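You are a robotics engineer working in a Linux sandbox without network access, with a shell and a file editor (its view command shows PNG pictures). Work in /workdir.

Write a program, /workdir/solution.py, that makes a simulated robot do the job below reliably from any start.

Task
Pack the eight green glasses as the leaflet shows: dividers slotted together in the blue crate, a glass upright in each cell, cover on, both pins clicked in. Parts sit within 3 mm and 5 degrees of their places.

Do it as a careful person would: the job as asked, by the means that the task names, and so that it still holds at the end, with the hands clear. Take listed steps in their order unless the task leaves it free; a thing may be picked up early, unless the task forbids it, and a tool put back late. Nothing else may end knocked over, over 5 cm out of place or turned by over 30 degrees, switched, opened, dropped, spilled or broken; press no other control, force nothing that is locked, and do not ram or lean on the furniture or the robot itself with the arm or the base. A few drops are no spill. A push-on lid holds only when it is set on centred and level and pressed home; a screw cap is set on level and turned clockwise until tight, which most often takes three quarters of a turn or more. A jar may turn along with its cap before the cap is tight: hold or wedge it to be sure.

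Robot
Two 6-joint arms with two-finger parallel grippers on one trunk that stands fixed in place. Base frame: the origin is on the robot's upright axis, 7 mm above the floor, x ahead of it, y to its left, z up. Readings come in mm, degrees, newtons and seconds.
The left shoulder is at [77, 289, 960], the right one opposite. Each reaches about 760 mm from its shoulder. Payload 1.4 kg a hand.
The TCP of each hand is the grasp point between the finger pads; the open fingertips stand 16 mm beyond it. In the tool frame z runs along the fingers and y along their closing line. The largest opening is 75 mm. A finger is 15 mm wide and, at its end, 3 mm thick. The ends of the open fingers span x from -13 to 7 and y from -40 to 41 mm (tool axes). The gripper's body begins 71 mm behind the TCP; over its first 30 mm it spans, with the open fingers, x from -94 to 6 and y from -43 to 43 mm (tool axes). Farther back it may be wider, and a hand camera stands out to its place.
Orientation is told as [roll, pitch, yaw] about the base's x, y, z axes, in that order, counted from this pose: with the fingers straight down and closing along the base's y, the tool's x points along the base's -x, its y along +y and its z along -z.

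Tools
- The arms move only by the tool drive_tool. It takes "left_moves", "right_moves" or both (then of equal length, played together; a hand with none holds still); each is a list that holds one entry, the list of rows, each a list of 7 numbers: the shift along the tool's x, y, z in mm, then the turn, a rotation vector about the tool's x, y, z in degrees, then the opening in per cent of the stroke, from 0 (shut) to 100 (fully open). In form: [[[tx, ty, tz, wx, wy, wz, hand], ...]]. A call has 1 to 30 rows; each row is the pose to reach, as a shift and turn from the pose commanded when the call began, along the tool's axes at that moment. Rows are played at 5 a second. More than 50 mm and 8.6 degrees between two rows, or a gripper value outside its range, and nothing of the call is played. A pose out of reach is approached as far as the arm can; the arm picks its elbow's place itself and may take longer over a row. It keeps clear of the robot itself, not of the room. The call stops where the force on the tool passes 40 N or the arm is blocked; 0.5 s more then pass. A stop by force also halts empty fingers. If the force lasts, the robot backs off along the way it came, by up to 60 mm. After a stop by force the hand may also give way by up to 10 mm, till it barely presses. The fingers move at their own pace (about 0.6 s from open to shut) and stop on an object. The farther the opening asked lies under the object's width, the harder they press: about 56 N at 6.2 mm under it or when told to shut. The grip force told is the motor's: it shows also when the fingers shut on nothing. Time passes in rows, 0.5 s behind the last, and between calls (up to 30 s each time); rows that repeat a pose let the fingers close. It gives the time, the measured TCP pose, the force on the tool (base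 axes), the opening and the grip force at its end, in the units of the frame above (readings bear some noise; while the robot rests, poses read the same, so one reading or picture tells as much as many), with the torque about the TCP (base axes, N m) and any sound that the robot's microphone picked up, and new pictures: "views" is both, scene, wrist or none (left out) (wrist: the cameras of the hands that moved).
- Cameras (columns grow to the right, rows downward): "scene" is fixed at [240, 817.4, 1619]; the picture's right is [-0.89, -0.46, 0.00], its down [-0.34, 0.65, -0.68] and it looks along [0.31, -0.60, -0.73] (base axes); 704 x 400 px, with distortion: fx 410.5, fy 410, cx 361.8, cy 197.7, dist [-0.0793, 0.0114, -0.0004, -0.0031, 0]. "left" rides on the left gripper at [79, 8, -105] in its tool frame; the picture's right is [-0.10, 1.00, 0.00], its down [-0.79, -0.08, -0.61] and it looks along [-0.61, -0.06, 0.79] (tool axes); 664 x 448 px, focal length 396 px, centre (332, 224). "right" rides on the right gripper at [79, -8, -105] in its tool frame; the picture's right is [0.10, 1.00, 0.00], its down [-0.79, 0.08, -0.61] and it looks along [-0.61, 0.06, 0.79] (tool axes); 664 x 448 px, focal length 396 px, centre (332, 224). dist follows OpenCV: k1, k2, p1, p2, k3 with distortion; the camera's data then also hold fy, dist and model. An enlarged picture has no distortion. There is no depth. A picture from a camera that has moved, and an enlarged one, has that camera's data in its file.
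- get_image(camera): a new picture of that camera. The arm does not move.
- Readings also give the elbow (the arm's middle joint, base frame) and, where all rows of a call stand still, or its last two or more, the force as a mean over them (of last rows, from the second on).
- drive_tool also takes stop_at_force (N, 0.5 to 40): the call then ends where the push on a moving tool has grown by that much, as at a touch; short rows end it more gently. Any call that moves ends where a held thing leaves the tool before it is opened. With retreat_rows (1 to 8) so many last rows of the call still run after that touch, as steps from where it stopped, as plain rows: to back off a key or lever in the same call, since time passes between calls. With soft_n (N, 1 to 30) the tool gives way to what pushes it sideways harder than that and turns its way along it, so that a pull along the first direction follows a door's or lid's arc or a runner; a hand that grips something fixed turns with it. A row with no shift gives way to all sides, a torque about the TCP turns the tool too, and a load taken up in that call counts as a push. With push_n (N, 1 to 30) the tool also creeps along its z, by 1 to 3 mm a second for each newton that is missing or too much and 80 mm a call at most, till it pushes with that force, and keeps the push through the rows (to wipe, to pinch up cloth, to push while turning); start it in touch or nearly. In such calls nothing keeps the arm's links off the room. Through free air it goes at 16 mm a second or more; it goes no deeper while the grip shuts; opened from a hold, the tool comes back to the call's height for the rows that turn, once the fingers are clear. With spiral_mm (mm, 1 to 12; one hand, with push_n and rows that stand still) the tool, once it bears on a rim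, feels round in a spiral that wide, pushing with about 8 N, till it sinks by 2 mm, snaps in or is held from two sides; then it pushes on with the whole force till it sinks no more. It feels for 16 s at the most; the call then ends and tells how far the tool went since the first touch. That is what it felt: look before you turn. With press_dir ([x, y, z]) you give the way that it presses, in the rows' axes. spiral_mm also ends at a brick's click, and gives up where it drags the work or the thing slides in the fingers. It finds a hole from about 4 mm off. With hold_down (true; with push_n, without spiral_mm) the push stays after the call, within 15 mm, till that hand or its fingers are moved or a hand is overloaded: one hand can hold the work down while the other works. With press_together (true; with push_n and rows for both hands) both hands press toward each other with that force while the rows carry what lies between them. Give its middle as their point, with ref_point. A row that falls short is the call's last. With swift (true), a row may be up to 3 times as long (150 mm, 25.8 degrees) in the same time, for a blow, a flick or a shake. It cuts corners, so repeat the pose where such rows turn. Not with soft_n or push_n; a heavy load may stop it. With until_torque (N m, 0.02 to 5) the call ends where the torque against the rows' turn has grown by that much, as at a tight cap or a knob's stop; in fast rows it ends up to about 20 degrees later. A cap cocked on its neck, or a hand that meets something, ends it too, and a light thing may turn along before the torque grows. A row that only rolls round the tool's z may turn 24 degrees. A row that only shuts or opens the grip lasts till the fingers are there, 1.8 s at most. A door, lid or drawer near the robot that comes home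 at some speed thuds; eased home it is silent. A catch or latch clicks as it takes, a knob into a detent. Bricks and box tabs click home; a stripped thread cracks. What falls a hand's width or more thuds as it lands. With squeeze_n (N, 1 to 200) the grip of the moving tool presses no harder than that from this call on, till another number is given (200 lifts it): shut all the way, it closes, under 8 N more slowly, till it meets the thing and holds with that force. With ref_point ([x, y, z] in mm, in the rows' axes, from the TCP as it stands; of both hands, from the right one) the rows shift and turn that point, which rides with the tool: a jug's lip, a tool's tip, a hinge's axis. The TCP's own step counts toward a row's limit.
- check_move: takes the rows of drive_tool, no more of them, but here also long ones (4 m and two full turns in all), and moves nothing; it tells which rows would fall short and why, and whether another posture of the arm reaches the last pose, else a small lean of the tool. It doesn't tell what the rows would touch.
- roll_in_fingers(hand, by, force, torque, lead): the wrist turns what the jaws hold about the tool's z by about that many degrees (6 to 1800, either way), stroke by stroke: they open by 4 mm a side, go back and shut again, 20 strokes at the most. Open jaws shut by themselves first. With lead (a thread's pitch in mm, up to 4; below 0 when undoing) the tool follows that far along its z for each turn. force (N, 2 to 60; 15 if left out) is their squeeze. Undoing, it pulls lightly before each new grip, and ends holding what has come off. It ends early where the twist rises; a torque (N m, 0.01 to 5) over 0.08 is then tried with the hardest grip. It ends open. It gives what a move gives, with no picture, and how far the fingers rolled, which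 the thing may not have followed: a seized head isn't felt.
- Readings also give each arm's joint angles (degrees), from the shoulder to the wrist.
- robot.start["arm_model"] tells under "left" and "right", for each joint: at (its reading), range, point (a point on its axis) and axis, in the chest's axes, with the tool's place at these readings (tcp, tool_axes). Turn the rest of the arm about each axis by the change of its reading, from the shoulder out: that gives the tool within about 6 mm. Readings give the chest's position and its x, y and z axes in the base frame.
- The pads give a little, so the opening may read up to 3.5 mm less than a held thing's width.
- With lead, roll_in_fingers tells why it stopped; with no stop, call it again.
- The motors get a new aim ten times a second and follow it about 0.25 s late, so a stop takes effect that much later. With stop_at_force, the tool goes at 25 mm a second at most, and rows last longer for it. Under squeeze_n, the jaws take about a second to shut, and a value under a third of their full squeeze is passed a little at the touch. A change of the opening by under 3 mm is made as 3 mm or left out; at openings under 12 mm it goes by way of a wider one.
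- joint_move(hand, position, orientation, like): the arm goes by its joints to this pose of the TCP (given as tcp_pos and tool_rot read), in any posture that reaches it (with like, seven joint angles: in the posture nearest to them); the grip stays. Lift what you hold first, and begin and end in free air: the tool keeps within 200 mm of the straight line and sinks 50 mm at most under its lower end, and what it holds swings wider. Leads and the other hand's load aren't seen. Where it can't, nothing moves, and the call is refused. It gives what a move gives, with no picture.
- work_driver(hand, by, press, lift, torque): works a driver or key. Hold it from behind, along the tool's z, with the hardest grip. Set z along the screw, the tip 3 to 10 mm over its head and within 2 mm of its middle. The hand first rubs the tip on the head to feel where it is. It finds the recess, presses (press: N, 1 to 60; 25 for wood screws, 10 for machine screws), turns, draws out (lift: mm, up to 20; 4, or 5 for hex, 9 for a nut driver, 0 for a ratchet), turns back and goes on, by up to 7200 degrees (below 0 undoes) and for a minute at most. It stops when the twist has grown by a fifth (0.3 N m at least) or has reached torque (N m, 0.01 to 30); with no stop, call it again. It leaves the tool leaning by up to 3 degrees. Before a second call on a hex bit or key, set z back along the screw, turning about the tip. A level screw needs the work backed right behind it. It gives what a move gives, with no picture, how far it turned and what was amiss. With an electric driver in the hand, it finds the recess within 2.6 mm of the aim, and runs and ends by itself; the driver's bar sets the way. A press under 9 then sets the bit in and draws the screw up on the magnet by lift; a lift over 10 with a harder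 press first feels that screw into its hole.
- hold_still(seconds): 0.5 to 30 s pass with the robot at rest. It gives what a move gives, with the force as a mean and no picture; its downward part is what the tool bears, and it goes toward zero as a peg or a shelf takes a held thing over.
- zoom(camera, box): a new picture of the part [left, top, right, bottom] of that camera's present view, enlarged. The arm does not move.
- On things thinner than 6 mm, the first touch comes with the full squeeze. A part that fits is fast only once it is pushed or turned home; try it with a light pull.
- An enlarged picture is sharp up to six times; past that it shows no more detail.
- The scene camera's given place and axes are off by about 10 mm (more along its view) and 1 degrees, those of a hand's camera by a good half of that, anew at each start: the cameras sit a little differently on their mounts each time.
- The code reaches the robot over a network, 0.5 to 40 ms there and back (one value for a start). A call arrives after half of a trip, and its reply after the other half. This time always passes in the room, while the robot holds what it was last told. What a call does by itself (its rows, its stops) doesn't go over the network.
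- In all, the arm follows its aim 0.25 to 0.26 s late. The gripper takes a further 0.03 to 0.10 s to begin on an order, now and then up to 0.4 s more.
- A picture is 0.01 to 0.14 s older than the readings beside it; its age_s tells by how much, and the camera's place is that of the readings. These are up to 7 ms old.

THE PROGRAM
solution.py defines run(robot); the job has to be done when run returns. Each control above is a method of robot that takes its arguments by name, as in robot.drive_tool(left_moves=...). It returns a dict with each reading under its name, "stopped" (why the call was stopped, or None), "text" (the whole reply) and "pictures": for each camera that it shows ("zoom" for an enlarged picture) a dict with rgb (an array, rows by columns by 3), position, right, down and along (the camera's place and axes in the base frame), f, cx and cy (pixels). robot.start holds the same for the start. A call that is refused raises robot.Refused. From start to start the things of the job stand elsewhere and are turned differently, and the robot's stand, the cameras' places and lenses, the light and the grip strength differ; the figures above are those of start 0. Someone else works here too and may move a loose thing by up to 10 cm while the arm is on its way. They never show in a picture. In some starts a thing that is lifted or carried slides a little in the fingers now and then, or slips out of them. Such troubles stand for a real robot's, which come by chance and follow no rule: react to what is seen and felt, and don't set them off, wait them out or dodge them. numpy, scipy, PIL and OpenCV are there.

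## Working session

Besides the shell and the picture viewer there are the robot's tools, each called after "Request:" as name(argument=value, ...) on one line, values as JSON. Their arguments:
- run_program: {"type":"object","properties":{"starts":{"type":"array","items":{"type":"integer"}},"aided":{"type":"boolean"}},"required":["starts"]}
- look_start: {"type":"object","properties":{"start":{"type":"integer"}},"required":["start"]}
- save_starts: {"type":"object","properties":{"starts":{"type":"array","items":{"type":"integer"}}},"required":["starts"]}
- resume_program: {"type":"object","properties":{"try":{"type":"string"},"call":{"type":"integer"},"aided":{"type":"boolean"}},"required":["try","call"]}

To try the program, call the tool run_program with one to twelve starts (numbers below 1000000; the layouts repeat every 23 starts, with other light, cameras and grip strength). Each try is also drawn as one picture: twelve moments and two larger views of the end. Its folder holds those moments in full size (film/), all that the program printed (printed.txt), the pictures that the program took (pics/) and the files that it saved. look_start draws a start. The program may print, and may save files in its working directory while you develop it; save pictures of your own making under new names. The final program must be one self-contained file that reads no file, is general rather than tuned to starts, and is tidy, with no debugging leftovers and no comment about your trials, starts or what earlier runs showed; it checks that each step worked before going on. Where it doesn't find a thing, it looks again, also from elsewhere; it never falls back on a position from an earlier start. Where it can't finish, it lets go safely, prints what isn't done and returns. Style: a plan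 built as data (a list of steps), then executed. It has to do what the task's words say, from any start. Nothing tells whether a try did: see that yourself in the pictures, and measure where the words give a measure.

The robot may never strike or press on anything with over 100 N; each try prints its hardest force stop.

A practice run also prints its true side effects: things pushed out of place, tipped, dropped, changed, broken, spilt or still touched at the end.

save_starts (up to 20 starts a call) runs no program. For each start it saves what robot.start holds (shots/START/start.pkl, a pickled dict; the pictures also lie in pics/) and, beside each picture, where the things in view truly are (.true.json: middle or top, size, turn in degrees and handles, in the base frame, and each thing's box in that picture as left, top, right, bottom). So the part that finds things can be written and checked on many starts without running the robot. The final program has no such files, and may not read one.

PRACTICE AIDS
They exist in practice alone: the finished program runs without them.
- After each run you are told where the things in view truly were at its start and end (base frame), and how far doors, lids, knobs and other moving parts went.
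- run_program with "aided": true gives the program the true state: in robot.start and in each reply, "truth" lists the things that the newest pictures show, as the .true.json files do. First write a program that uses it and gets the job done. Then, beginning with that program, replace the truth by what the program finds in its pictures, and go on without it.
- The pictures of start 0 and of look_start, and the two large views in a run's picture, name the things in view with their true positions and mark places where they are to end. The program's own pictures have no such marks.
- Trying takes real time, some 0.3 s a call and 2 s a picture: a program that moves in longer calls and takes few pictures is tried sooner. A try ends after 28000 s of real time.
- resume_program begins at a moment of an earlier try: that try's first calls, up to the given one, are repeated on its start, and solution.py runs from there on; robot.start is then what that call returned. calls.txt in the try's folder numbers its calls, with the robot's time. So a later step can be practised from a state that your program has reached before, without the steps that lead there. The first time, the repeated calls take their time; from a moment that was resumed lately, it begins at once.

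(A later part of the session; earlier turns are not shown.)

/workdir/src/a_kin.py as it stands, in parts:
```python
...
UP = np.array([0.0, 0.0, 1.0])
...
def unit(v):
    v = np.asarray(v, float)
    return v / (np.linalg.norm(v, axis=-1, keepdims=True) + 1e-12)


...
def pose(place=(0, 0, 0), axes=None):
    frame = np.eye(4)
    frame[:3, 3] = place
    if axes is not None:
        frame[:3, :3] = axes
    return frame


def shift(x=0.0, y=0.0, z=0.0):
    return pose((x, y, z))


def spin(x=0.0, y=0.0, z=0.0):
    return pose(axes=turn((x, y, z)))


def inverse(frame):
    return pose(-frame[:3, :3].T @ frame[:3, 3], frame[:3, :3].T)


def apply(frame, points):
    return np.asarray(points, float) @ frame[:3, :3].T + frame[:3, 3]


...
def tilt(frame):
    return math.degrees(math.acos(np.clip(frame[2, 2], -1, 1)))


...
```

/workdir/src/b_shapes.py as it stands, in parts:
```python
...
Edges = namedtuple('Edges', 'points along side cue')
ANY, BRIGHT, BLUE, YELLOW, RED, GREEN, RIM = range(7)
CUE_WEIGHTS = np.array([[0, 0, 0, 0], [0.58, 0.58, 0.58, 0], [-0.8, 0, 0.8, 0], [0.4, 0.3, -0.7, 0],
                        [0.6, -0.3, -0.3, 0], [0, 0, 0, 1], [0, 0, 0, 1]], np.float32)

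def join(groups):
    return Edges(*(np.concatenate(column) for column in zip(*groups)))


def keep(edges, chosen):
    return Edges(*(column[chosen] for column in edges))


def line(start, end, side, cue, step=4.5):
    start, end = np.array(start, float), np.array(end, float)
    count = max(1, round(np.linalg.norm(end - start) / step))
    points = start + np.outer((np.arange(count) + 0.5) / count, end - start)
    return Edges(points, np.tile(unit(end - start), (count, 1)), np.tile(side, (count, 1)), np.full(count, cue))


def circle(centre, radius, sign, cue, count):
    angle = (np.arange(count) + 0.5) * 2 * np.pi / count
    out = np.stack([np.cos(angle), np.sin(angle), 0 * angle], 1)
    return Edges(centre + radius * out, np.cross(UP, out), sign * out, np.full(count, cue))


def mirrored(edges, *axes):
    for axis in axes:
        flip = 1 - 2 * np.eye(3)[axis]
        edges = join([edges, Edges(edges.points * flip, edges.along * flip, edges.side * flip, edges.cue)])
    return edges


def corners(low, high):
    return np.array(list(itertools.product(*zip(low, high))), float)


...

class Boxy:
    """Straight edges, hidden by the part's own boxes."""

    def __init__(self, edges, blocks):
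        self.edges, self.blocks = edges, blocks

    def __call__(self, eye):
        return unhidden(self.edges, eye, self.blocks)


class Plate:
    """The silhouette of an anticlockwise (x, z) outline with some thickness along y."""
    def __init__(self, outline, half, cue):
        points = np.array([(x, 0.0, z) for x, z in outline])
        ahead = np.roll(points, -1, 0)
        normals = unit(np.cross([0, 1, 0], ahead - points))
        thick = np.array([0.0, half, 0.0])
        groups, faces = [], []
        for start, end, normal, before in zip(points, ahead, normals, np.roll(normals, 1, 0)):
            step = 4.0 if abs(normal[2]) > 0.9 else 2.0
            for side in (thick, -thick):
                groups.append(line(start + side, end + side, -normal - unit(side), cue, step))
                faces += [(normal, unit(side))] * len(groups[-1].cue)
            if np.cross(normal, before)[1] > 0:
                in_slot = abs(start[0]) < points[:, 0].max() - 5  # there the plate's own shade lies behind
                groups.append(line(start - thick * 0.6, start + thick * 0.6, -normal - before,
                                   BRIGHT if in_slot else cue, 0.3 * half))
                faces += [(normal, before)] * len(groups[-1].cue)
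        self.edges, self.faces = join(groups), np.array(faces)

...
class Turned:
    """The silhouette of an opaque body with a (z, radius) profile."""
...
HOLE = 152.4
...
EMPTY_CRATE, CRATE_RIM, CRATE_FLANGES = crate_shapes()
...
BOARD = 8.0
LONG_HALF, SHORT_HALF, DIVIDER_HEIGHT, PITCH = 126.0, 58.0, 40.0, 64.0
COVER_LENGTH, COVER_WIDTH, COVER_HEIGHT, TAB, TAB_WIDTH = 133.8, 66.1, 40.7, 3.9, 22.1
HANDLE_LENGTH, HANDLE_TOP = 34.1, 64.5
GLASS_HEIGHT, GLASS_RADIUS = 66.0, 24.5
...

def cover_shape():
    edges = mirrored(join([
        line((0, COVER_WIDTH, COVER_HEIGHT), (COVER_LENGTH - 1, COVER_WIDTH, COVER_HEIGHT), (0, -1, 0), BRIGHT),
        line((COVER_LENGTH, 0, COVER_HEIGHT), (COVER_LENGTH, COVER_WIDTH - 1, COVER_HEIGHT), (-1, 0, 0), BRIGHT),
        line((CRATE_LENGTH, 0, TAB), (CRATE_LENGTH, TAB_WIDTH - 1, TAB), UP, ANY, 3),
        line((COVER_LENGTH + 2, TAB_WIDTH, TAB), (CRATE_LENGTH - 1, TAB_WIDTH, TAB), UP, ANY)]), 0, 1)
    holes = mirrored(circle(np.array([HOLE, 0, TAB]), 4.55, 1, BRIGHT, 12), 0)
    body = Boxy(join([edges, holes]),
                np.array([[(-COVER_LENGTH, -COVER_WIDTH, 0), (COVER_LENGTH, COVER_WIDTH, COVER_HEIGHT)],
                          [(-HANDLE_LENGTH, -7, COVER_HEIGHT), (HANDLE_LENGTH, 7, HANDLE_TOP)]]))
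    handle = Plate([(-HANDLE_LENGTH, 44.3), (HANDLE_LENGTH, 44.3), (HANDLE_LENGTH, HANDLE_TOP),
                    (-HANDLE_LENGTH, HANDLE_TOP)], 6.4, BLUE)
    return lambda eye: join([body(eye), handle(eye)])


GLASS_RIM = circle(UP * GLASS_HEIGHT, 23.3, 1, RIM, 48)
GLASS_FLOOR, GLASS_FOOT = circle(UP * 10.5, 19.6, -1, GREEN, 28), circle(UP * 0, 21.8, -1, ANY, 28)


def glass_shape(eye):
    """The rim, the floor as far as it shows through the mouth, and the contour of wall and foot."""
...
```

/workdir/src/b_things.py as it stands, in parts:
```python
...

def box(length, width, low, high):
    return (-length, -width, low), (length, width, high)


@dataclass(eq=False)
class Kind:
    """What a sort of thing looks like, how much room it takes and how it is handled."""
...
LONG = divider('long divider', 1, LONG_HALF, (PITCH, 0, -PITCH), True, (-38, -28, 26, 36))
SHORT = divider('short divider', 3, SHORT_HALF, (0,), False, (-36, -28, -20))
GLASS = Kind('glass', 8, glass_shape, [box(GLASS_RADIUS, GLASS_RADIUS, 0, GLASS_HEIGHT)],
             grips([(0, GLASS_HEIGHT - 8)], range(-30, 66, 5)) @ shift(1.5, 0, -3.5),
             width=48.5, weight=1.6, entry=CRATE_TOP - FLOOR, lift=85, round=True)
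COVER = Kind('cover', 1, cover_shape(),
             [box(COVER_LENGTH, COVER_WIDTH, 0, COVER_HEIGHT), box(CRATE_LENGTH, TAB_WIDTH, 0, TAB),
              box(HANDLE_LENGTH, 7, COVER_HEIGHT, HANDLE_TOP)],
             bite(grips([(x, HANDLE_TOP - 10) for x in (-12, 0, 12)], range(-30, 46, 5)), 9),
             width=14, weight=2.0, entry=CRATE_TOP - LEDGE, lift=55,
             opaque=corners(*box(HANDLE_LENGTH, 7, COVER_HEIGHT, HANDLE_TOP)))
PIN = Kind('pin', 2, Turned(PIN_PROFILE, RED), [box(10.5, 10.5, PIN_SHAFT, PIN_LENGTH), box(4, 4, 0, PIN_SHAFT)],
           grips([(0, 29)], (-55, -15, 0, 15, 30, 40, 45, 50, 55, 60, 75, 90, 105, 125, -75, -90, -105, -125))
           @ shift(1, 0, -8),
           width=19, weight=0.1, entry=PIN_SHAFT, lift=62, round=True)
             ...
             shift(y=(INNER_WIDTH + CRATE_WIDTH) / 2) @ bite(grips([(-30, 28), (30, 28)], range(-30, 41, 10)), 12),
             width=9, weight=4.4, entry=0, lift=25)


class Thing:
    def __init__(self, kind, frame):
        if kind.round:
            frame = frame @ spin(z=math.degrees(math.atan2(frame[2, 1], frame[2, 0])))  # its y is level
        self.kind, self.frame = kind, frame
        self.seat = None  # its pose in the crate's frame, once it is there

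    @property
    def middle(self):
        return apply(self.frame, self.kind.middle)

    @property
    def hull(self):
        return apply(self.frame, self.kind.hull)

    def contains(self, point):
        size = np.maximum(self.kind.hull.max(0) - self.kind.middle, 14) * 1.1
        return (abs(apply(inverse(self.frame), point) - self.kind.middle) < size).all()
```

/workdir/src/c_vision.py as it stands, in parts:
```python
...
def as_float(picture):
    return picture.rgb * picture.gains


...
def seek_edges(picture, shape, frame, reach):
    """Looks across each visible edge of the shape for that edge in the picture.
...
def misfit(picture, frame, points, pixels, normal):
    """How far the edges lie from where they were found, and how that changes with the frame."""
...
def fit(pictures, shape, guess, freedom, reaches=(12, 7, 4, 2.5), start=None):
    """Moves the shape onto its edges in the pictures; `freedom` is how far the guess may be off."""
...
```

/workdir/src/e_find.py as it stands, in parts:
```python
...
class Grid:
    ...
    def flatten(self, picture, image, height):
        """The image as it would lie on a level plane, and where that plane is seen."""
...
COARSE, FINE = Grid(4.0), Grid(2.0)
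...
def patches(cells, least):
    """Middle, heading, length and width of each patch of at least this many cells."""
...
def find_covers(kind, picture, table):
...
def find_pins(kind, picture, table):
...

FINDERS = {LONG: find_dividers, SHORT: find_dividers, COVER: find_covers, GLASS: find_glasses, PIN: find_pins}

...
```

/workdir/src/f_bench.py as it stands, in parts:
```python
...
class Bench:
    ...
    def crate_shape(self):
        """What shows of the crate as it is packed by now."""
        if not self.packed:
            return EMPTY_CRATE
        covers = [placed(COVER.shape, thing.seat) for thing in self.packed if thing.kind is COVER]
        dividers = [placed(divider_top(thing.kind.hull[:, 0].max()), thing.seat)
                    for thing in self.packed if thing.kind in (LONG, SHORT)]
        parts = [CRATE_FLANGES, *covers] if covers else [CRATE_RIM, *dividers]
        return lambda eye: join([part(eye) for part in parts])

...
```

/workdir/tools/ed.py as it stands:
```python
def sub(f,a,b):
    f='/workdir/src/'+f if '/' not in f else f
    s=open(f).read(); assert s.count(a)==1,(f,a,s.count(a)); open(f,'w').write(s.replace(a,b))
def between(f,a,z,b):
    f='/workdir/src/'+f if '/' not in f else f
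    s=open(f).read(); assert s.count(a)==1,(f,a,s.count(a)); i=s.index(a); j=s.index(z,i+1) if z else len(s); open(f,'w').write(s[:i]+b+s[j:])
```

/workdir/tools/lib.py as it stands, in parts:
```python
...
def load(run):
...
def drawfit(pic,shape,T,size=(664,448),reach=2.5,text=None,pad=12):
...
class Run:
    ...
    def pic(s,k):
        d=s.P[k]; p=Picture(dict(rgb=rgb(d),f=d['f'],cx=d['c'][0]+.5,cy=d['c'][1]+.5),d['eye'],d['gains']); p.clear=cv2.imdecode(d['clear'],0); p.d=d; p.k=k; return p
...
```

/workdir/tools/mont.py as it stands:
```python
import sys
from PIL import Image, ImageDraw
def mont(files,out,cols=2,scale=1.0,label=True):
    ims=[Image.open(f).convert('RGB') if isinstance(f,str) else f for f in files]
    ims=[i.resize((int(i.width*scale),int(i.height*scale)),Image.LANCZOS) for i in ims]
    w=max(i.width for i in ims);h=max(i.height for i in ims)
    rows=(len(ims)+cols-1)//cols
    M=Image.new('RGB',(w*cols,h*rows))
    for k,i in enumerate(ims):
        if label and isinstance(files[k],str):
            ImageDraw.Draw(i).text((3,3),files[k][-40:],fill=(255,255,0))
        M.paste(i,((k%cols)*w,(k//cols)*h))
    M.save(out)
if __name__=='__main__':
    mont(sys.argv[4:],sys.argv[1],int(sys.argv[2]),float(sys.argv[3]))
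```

View /workdir/view/a.png

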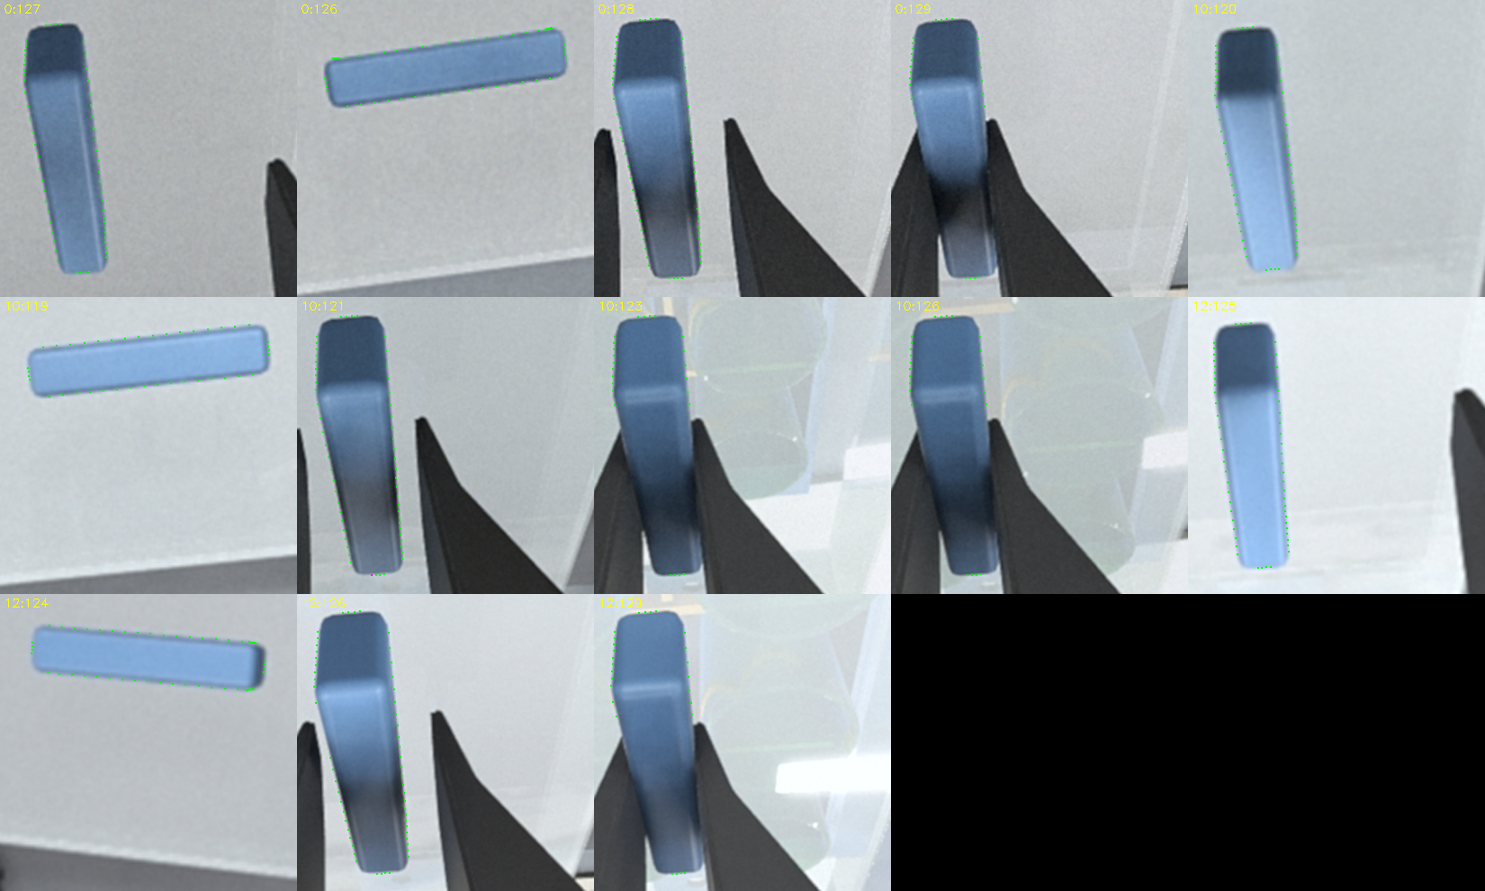

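```bash
cd /workdir && cat > tools/ba.py <<'E'
from lib import *
def bundle(make,x,data,its=6,starts=(0,)):
    x=np.array(x,float)
    for it in range(its):
        S=make(*x); Sd=[make(*(x+d)) for d in np.eye(len(x))*1e-3]
        fits=[max((fit([p],S,f@shift(dx),(3,3,3,1,1,1),(8,5,3,2.5)) for dx in starts),key=lambda f:f.count) for p,f in data]; data=[(p,f.frame) for (p,_),f in zip(data,fits)]
        n=len(x); A=np.eye(n)*.5; b=np.zeros(n)
        for p,f in data:
            eye=apply(inverse(f),p.eye[:3,3]); pts,pix,nor,cue,_=seek_edges(p,S,f,4); er,J=misfit(p,f,pts,pix,nor)
            P=S(eye).points; idx=np.linalg.norm(pts[:,None]-P,axis=2).argmin(1); Q=[s(eye).points for s in Sd]
            if any(len(q)!=len(P) for q in Q): continue
            D=np.array([((q-P)[idx]*J[:,:3]).sum(1)/1e-3 for q in Q]).T
            w=1/(1+(er/1.3)**2)**2; F=np.c_[D,J,cue!=ANY]; M=F.T*w@F+np.diag([0]*n+[.3]*3+[2]*3+[16]); v=F.T*w@er
            K=M[:n,n:]@np.linalg.inv(M[n:,n:]); A+=M[:n,:n]-K@M[n:,:n]; b+=v[:n]-K@v[n:]
        x+=np.linalg.solve(A,b); print(x,'%.3f'%np.mean([f.share for f in fits]))
    return x,data
def rounded(shape,r):
    def f(eye):
        e=shape(eye); out=unit(np.cross(e.along,eye-e.points)); out*=-np.sign((out*e.side).sum(1))[:,None]
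        return e._replace(points=e.points+r*out,side=-out)
    return f
E
cat > tools/q.py <<'E'
from ba import *
data=[]
for s in (0,10,12,2,3,14):
    R=Run(f'runs/016_start{s}')
    for k in range(24,40):
        p=R.pic(k)
        if p.d['hand']!='left' or s==14: continue
        tb=np.median([f[2,3] for kk,who,e,f,g in R.D['fits'] if who=='see_crate'])
        for f in find_covers(COVER,p,tb):
            if f.share>.7: data.append((p,f.frame))
    n=0
    for kk,who,e,f,g in R.D['fits']:
        if who=='see_thing' and BLUE in e['cue']:
            data.append((R.pic(kk),f@pose(-COVER.middle))); n+=1
            if n==1: data.append((R.pic(kk-1),g@pose(-COVER.middle)))
        if who=='see_held' and BLUE in e['cue'] and kk%3==0: data.append((R.pic(kk),f@R.P[kk]['hold']))
CUE_WEIGHTS[BLUE]=[-.75,-.55,-.2,0]
P=Plate([(-32,44),(32,44),(32,62),(-32,62)],4,BLUE); c=abs(P.edges.along[:,1])>.9; idx=np.r_[np.arange(len(c)),np.flatnonzero(c),np.flatnonzero(c)]; P.edges=keep(P.edges,idx); P.faces=P.faces[idx]; H=rounded(P,2.9)
def make(L,W,Z,r,TL,TZ,TW,HX,HR):
    top=mirrored(join([line((0,W-r,Z),(132,W-r,Z),(0,-1,0),BRIGHT),line((L-r,0,Z),(L-r,64,Z),(-1,0,0),BRIGHT)]),0,1)
    e=join([mirrored(join([line((TL,0,TZ),(TL,21,TZ),UP,ANY,3),line((136,TW,TZ),(164,TW,TZ),UP,ANY)]),0,1),mirrored(circle(np.array([HX,0,TZ]),HR,1,BRIGHT,12),0)])
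    bl=np.array([[(-134,-66,0),(134,66,40)],[(-35,-7,41),(35,7,65)]]); B=Boxy(e,bl); T=rounded(Boxy(top,bl[1:]),r)
    return lambda eye:join([B(eye),T(eye),H(eye)])
x,data=bundle(make,[134,66.3,39.5,1,165.5,3.9,22.1,152.4,4.55],data,6,(0,-4,4))
mont([drawfit(p,make(*x),f,size=(500,340),text=f'{p.k}') for p,f in data[2:]][:12],'view/a.png',4,.8)
E
python3 tools/q.py 2>&1 | tail -6
```

```text
[134.17  66.24  39.4    1.11 165.38   4.2   21.77 152.56   5.08] 0.972
[134.15  66.23  39.39   1.18 165.33   4.27  21.76 152.53   5.1 ] 0.972
[134.13  66.22  39.39   1.24 165.29   4.31  21.76 152.49   5.1 ] 0.973
[134.11  66.21  39.39   1.28 165.26   4.34  21.75 152.47   5.1 ] 0.972
[134.1   66.2   39.39   1.31 165.24   4.36  21.75 152.45   5.1 ] 0.973
[134.09  66.2   39.39   1.33 165.22   4.37  21.75 152.43   5.09] 0.973
```

View /workdir/view/a.png

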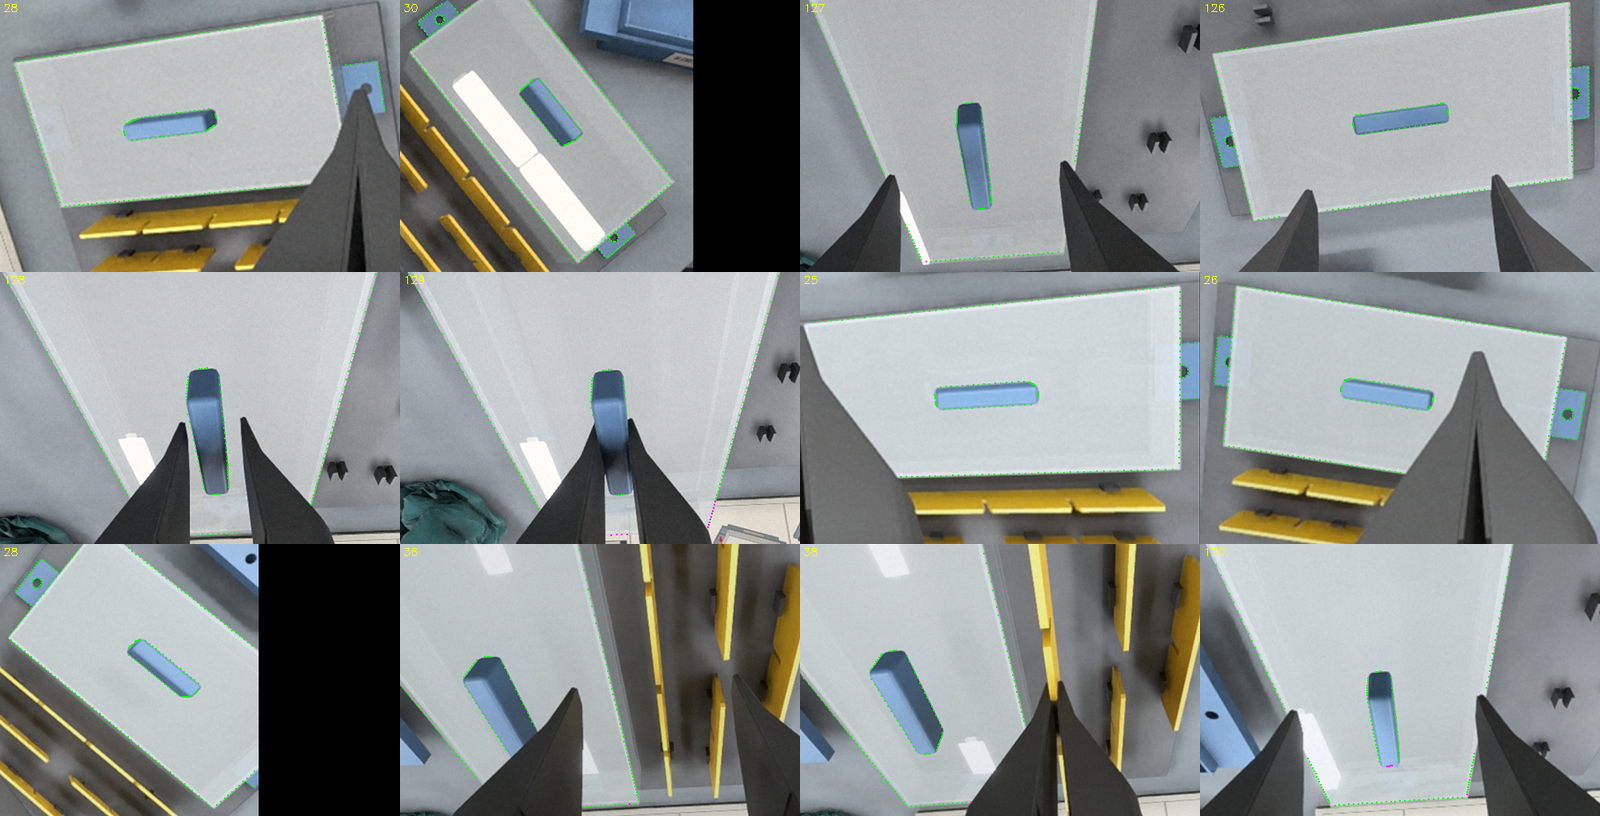

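```bash
cd /workdir && cat > tools/q.py <<'E'
from ed import *
sub('b_shapes.py',"ANY, BRIGHT, BLUE, YELLOW","ANY, BRIGHT, DARK, YELLOW")
sub('b_shapes.py',"[-0.8, 0, 0.8, 0]","[-0.75, -0.55, -0.2, 0]")
between('b_shapes.py',"def cover_shape():","GLASS_RIM = ",'''def cover_shape():
    top = mirrored(join([line((0, 64.9, 39.4), (132, 64.9, 39.4), (0, -1, 0), BRIGHT),
                         line((132.8, 0, 39.4), (132.8, 64, 39.4), (-1, 0, 0), BRIGHT)]), 0, 1)
    tabs = mirrored(join([line((165.2, 0, TAB), (165.2, TAB_WIDTH - 1, TAB), UP, ANY, 3),
                          line((COVER_LENGTH + 2, TAB_WIDTH, TAB), (164, TAB_WIDTH, TAB), UP, ANY)]), 0, 1)
    holes = mirrored(circle(np.array([HOLE, 0, TAB]), 5.05, 1, BRIGHT, 16), 0)
    blocks = np.array([box(HANDLE_LENGTH, 7, COVER_HEIGHT, HANDLE_TOP), box(COVER_LENGTH, COVER_WIDTH, 0, 40)])
    return together([rounded(Boxy(top, blocks[:1]), 1.3), Boxy(join([tabs, holes]), blocks),
                     rounded(Plate([(-32, 44), (32, 44), (32, 62), (-32, 62)], 4, DARK), 2.9)])


def holder_shape():
    length, width, height = HOLDER_SIZE
    top = mirrored(join([line((0, width, height), (length - 2, width, height), UP, ANY),
                         line((length, 0, height), (length, width - 1, height), UP, ANY)]), 0, 1)
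    edges = join([top, mirrored(circle(np.array([HOLDER_HOLE, 0, height]), 4.5, 1, BRIGHT, 16), 0)])
    return lambda eye: edges


''')
sub('b_shapes.py',"= 133.8, 66.1, 40.7, 3.9, 22.1","= 134.1, 66.2, 41.0, 4.3, 21.8")
sub('b_shapes.py',"HANDLE_LENGTH, HANDLE_TOP = 34.1, 64.5","HANDLE_LENGTH, HANDLE_TOP = 35.0, 65.0\nHOLDER_SIZE, HOLDER_HOLE = (40.0, 10.0, 17.0), 30.0")
sub('b_shapes.py',"BRIGHT if in_slot else cue, 0.3 * half))","BRIGHT if in_slot else cue, 0.42))")
sub('b_shapes.py',"class Boxy:",'''def together(shapes):
    return lambda eye: join([shape(eye) for shape in shapes])


def rounded(shape, radius):
    """The silhouette of the shape grown by this radius."""
    def edges_seen(eye):
        edges = shape(eye)
        inward = unit(np.cross(edges.along, eye - edges.points))
        inward *= np.sign((inward * edges.side).sum(1, keepdims=True))
        return edges._replace(points=edges.points - radius * inward, side=inward)
    return edges_seen


class Boxy:''')
sub('b_things.py','''def box(length, width, low, high):
    return (-length, -width, low), (length, width, high)


''','')
sub('b_shapes.py',"def corners(low, high):",'''def box(length, width, low, high):
    return (-length, -width, low), (length, width, high)


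def corners(low, high):''')
sub('f_bench.py','''        parts = [CRATE_FLANGES, *covers] if covers else [CRATE_RIM, *dividers]
        return lambda eye: join([part(eye) for part in parts])''','''        return together([CRATE_FLANGES, *covers] if covers else [CRATE_RIM, *dividers])''')
sub('b_things.py',"class Thing:","class Thing:") 
sub('b_things.py',"             width=9, weight=4.4, entry=0, lift=25)\n","             width=9, weight=4.4, entry=0, lift=25)\nHOLDER = Kind('pin holder', 1, holder_shape(), [box(*HOLDER_SIZE[:2], 0, HOLDER_SIZE[2])], np.zeros((0, 4, 4)), 0, 0, 0, 0)\n")
sub('e_find.py',"FINDERS = {LONG: find_dividers, SHORT: find_dividers, COVER: find_covers, GLASS: find_glasses, PIN: find_pins}",
'''def find_holders(kind, picture, table):
    """The holder shows by its two holes, each of them dark or with a pin standing in it."""
    bright, seen = FINE.flatten(picture, cv2.log(cv2.GaussianBlur(as_float(picture).max(-1), (0, 0), 1) + 10),
                                table + BOARD + HOLDER_SIZE[2])
    dark = cv2.morphologyEx(bright, cv2.MORPH_BLACKHAT, np.ones((8, 8))) * (seen > 0.99) > 0.3
    holes = [middle for middle, _, length, width in patches(np.uint8(dark), 6) if length < 12 and width > 3.5]
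    holes += [pin.frame[:2, 3] for pin in find_pins(PIN, picture, table) if tilt(pin.frame) < 20]
    for a, b in itertools.combinations(np.array(holes), 2):
        if abs(np.linalg.norm(b - a) - 2 * HOLDER_HOLE) < 5:
            guess = shift(*(a + b) / 2, table + BOARD) @ spin(z=math.degrees(math.atan2(*(b - a)[::-1])))
            yield fit([picture], kind.shape, guess, (3, 3, 2, 1, 1, 3), (5, 3, 2.5))


FINDERS = {LONG: find_dividers, SHORT: find_dividers, COVER: find_covers, GLASS: find_glasses, PIN: find_pins,
           HOLDER: find_holders}''')
E
python3 tools/q.py; cat > tools/q.py <<'E'
from ba import *
hd=[];pd=[]
for s in range(10):
    R=Run(f'runs/017_start{s}'); p=R.pic(0); T=[t for t in p.d['truth'] if 'pin' in t['name']]
    tb=[t for t in json.load(open(f'shots/{s}/pics/000_scene.true.json'))['things'] if 'blue glass' in t['name']][0]['foot_top_z'][0]
    F=sorted([f for d in (0,-12,12) for f in find_holders(HOLDER,p,tb+d)],key=lambda f:-f.share); print(s,[round(f.share,2) for f in F])
    if F: hd.append((p,F[0].frame))
for s,ks in ((0,(133,134,135,136)),(12,(133,))):
    R=Run(f'runs/016_start{s}'); tb=np.median([f[2,3] for kk,who,e,f,g in R.D['fits'] if who=='see_crate'])
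    for k in (*range(30,37),*ks):
        p=R.pic(k); F=list(find_holders(HOLDER,p,tb)); print(s,k,[round(f.share,2) for f in F],end='; '); hd+=[(p,f.frame) for f in F if f.share>.6]
    for kk,who,e,f,g in R.D['fits']:
        if RED in e['cue'] and kk<152: pd.append((R.pic(kk),f@(pose(-PIN.middle) if who=='see_thing' else R.P[kk]['hold'])))
def make(L,W,r):
    top = mirrored(join([line((0,W,17),(38,W,17),UP,ANY),line((L,0,17),(L,9,17),UP,ANY)]),0,1); e=join([top,mirrored(circle(np.array([30,0,17]),r,1,BRIGHT,16),0)]); return lambda eye:e
print()
x,hd=bundle(make,[40,10,4.5],hd,5); ims=[drawfit(p,make(*x),f,size=(300,300)) for p,f in hd[:5]+hd[-5:]]
def mp(t0,r0,z1,r1,z2,z3,r2,z4,z5,r3,z6,z7,r4): return Turned([(0,t0),(1.9,r0),(z1,r0),(z1+.01,r1),(z2,r1),(z3,r2),(z4,r2),(z5,r3),(z6,r3),(z7,r4)],RED)
x,pd=bundle(lambda t0,r0,z1,r1,z2,z3,r2,z4,z5,r3,z6,r4:mp(t0,r0,z1,r1,z2,z3,r2,z4,z5,r3,z6,42.4,r4),[2.6,3.9,16.3,9.55,19.8,22.9,8.05,34.5,38.1,10.55,41.5,9.55],pd,5)
ims+=[drawfit(p,mp(*x[:-1],42.4,x[-1]),f,size=(300,300)) for p,f in pd[:4]+pd[-6:]]
mont(ims,'view/a.png',5,.9)
E
python3 tools/q.py
```

```text
0 [1.0, 0.5, 0.43]
1 [1.0, 0.9, 0.53]
2 [0.93, 0.81]
3 [0.93, 0.67, 0.25]
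4 [0.81, 0.44, 0.44, 0.43, 0.39]
5 [0.4, 0.33, 0.32]
6 [1.0, 0.76, 0.42]
7 [1.0, 0.89, 0.46, 0.42]
8 [0.93, 0.79, 0.52]
9 [0.89, 0.74]
0 30 []; 0 31 []; 0 32 [0.44]; 0 33 [1.0, 0.39]; 0 34 []; 0 35 [1.0]; 0 36 [1.0]; 0 133 [0.94]; 0 134 [0.99]; 0 135 [0.35]; 0 136 [0.96]; 12 30 []; 12 31 [0.54]; 12 32 []; 12 33 []; 12 34 [0.46]; 12 35 []; 12 36 [0.75]; 12 133 [0.72]; 
[40.25 10.29  4.55] 0.908
[40.33 10.36  4.57] 0.927
[40.36 10.38  4.57] 0.924
[40.37 10.39  4.58] 0.920
[40.38 10.4   4.58] 0.921
[ 2.76  4.02 16.25  9.63 19.81 22.94  8.06 34.65 37.94 10.57 41.52  9.64] 0.788
[ 2.78  4.04 16.22  9.64 19.76 22.91  8.05 34.58 37.92 10.59 41.49  9.66] 0.784
[ 2.75  4.04 16.25  9.65 19.79 22.93  8.07 34.71 37.96 10.63 41.49  9.7 ] 0.792
[ 2.84  4.04 16.23  9.66 19.77 22.92  8.08 34.78 37.96 10.65 41.47  9.71] 0.805
[ 2.81  4.05 16.24  9.66 19.78 22.9   8.09 34.82 37.99 10.65 41.45  9.71] 0.800
```

View /workdir/view/a.png

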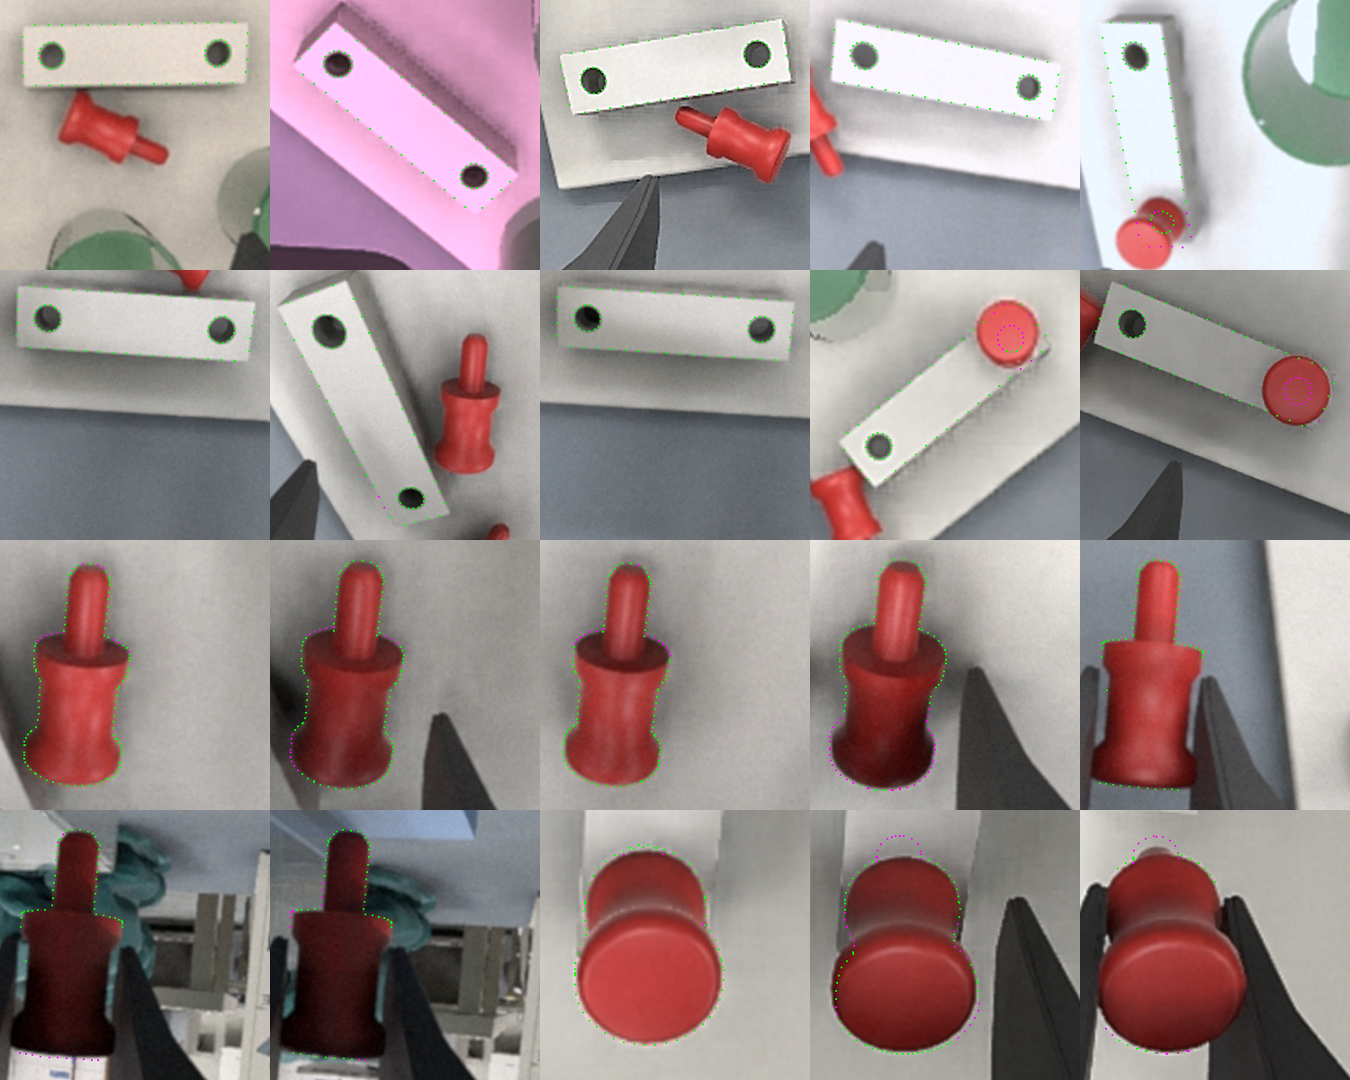

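```bash
cd /workdir && sed -i 's/\[0.6, -0.3, -0.3, 0\]/[0, -0.7, -0.7, 0]/; s/(40.0, 10.0, 17.0), 30.0/(40.4, 10.4, 17.0), 30.0/' src/b_shapes.py && sed -i 's/def bundle(make,x,data,its=6,starts=(0,)):/def bundle(make,x,data,its=6,starts=(0,),rot=1):/; s/(3,3,3,1,1,1),(8,5,3,2.5)/(3,3,3,rot,rot,1),(8,5,3,2.5)/; s/+\[2\]\*3+/+[1\/rot**2]*3+/' tools/ba.py && sed -i 's/41.5,9.55\],pd,5)/41.5,9.55],pd,6,rot=5)/; s/^x,hd=bundle.*/ims=[]/; s/^for s in range(10):/for s in ():/; s/for k in (\*range(30,37),\*ks):/for k in ():/' tools/q.py && python3 tools/q.py
```

```text
[ 2.71  3.94 16.25  9.51 19.77 22.92  7.96 34.41 38.27 10.52 41.47  9.61] 0.946
[ 2.74  3.94 16.25  9.5  19.81 22.88  7.95 34.35 38.39 10.52 41.43  9.65] 0.953
[ 2.76  3.95 16.28  9.48 19.93 22.83  7.93 34.41 38.55 10.52 41.5   9.76] 0.956
[ 2.69  3.94 16.29  9.48 20.   22.85  7.94 34.32 38.56 10.53 41.47  9.77] 0.953
[ 2.74  3.94 16.27  9.49 20.02 22.84  7.95 34.27 38.59 10.54 41.45  9.77] 0.953
[ 2.76  3.95 16.27  9.49 20.03 22.86  7.95 34.22 38.58 10.54 41.46  9.79] 0.952
```

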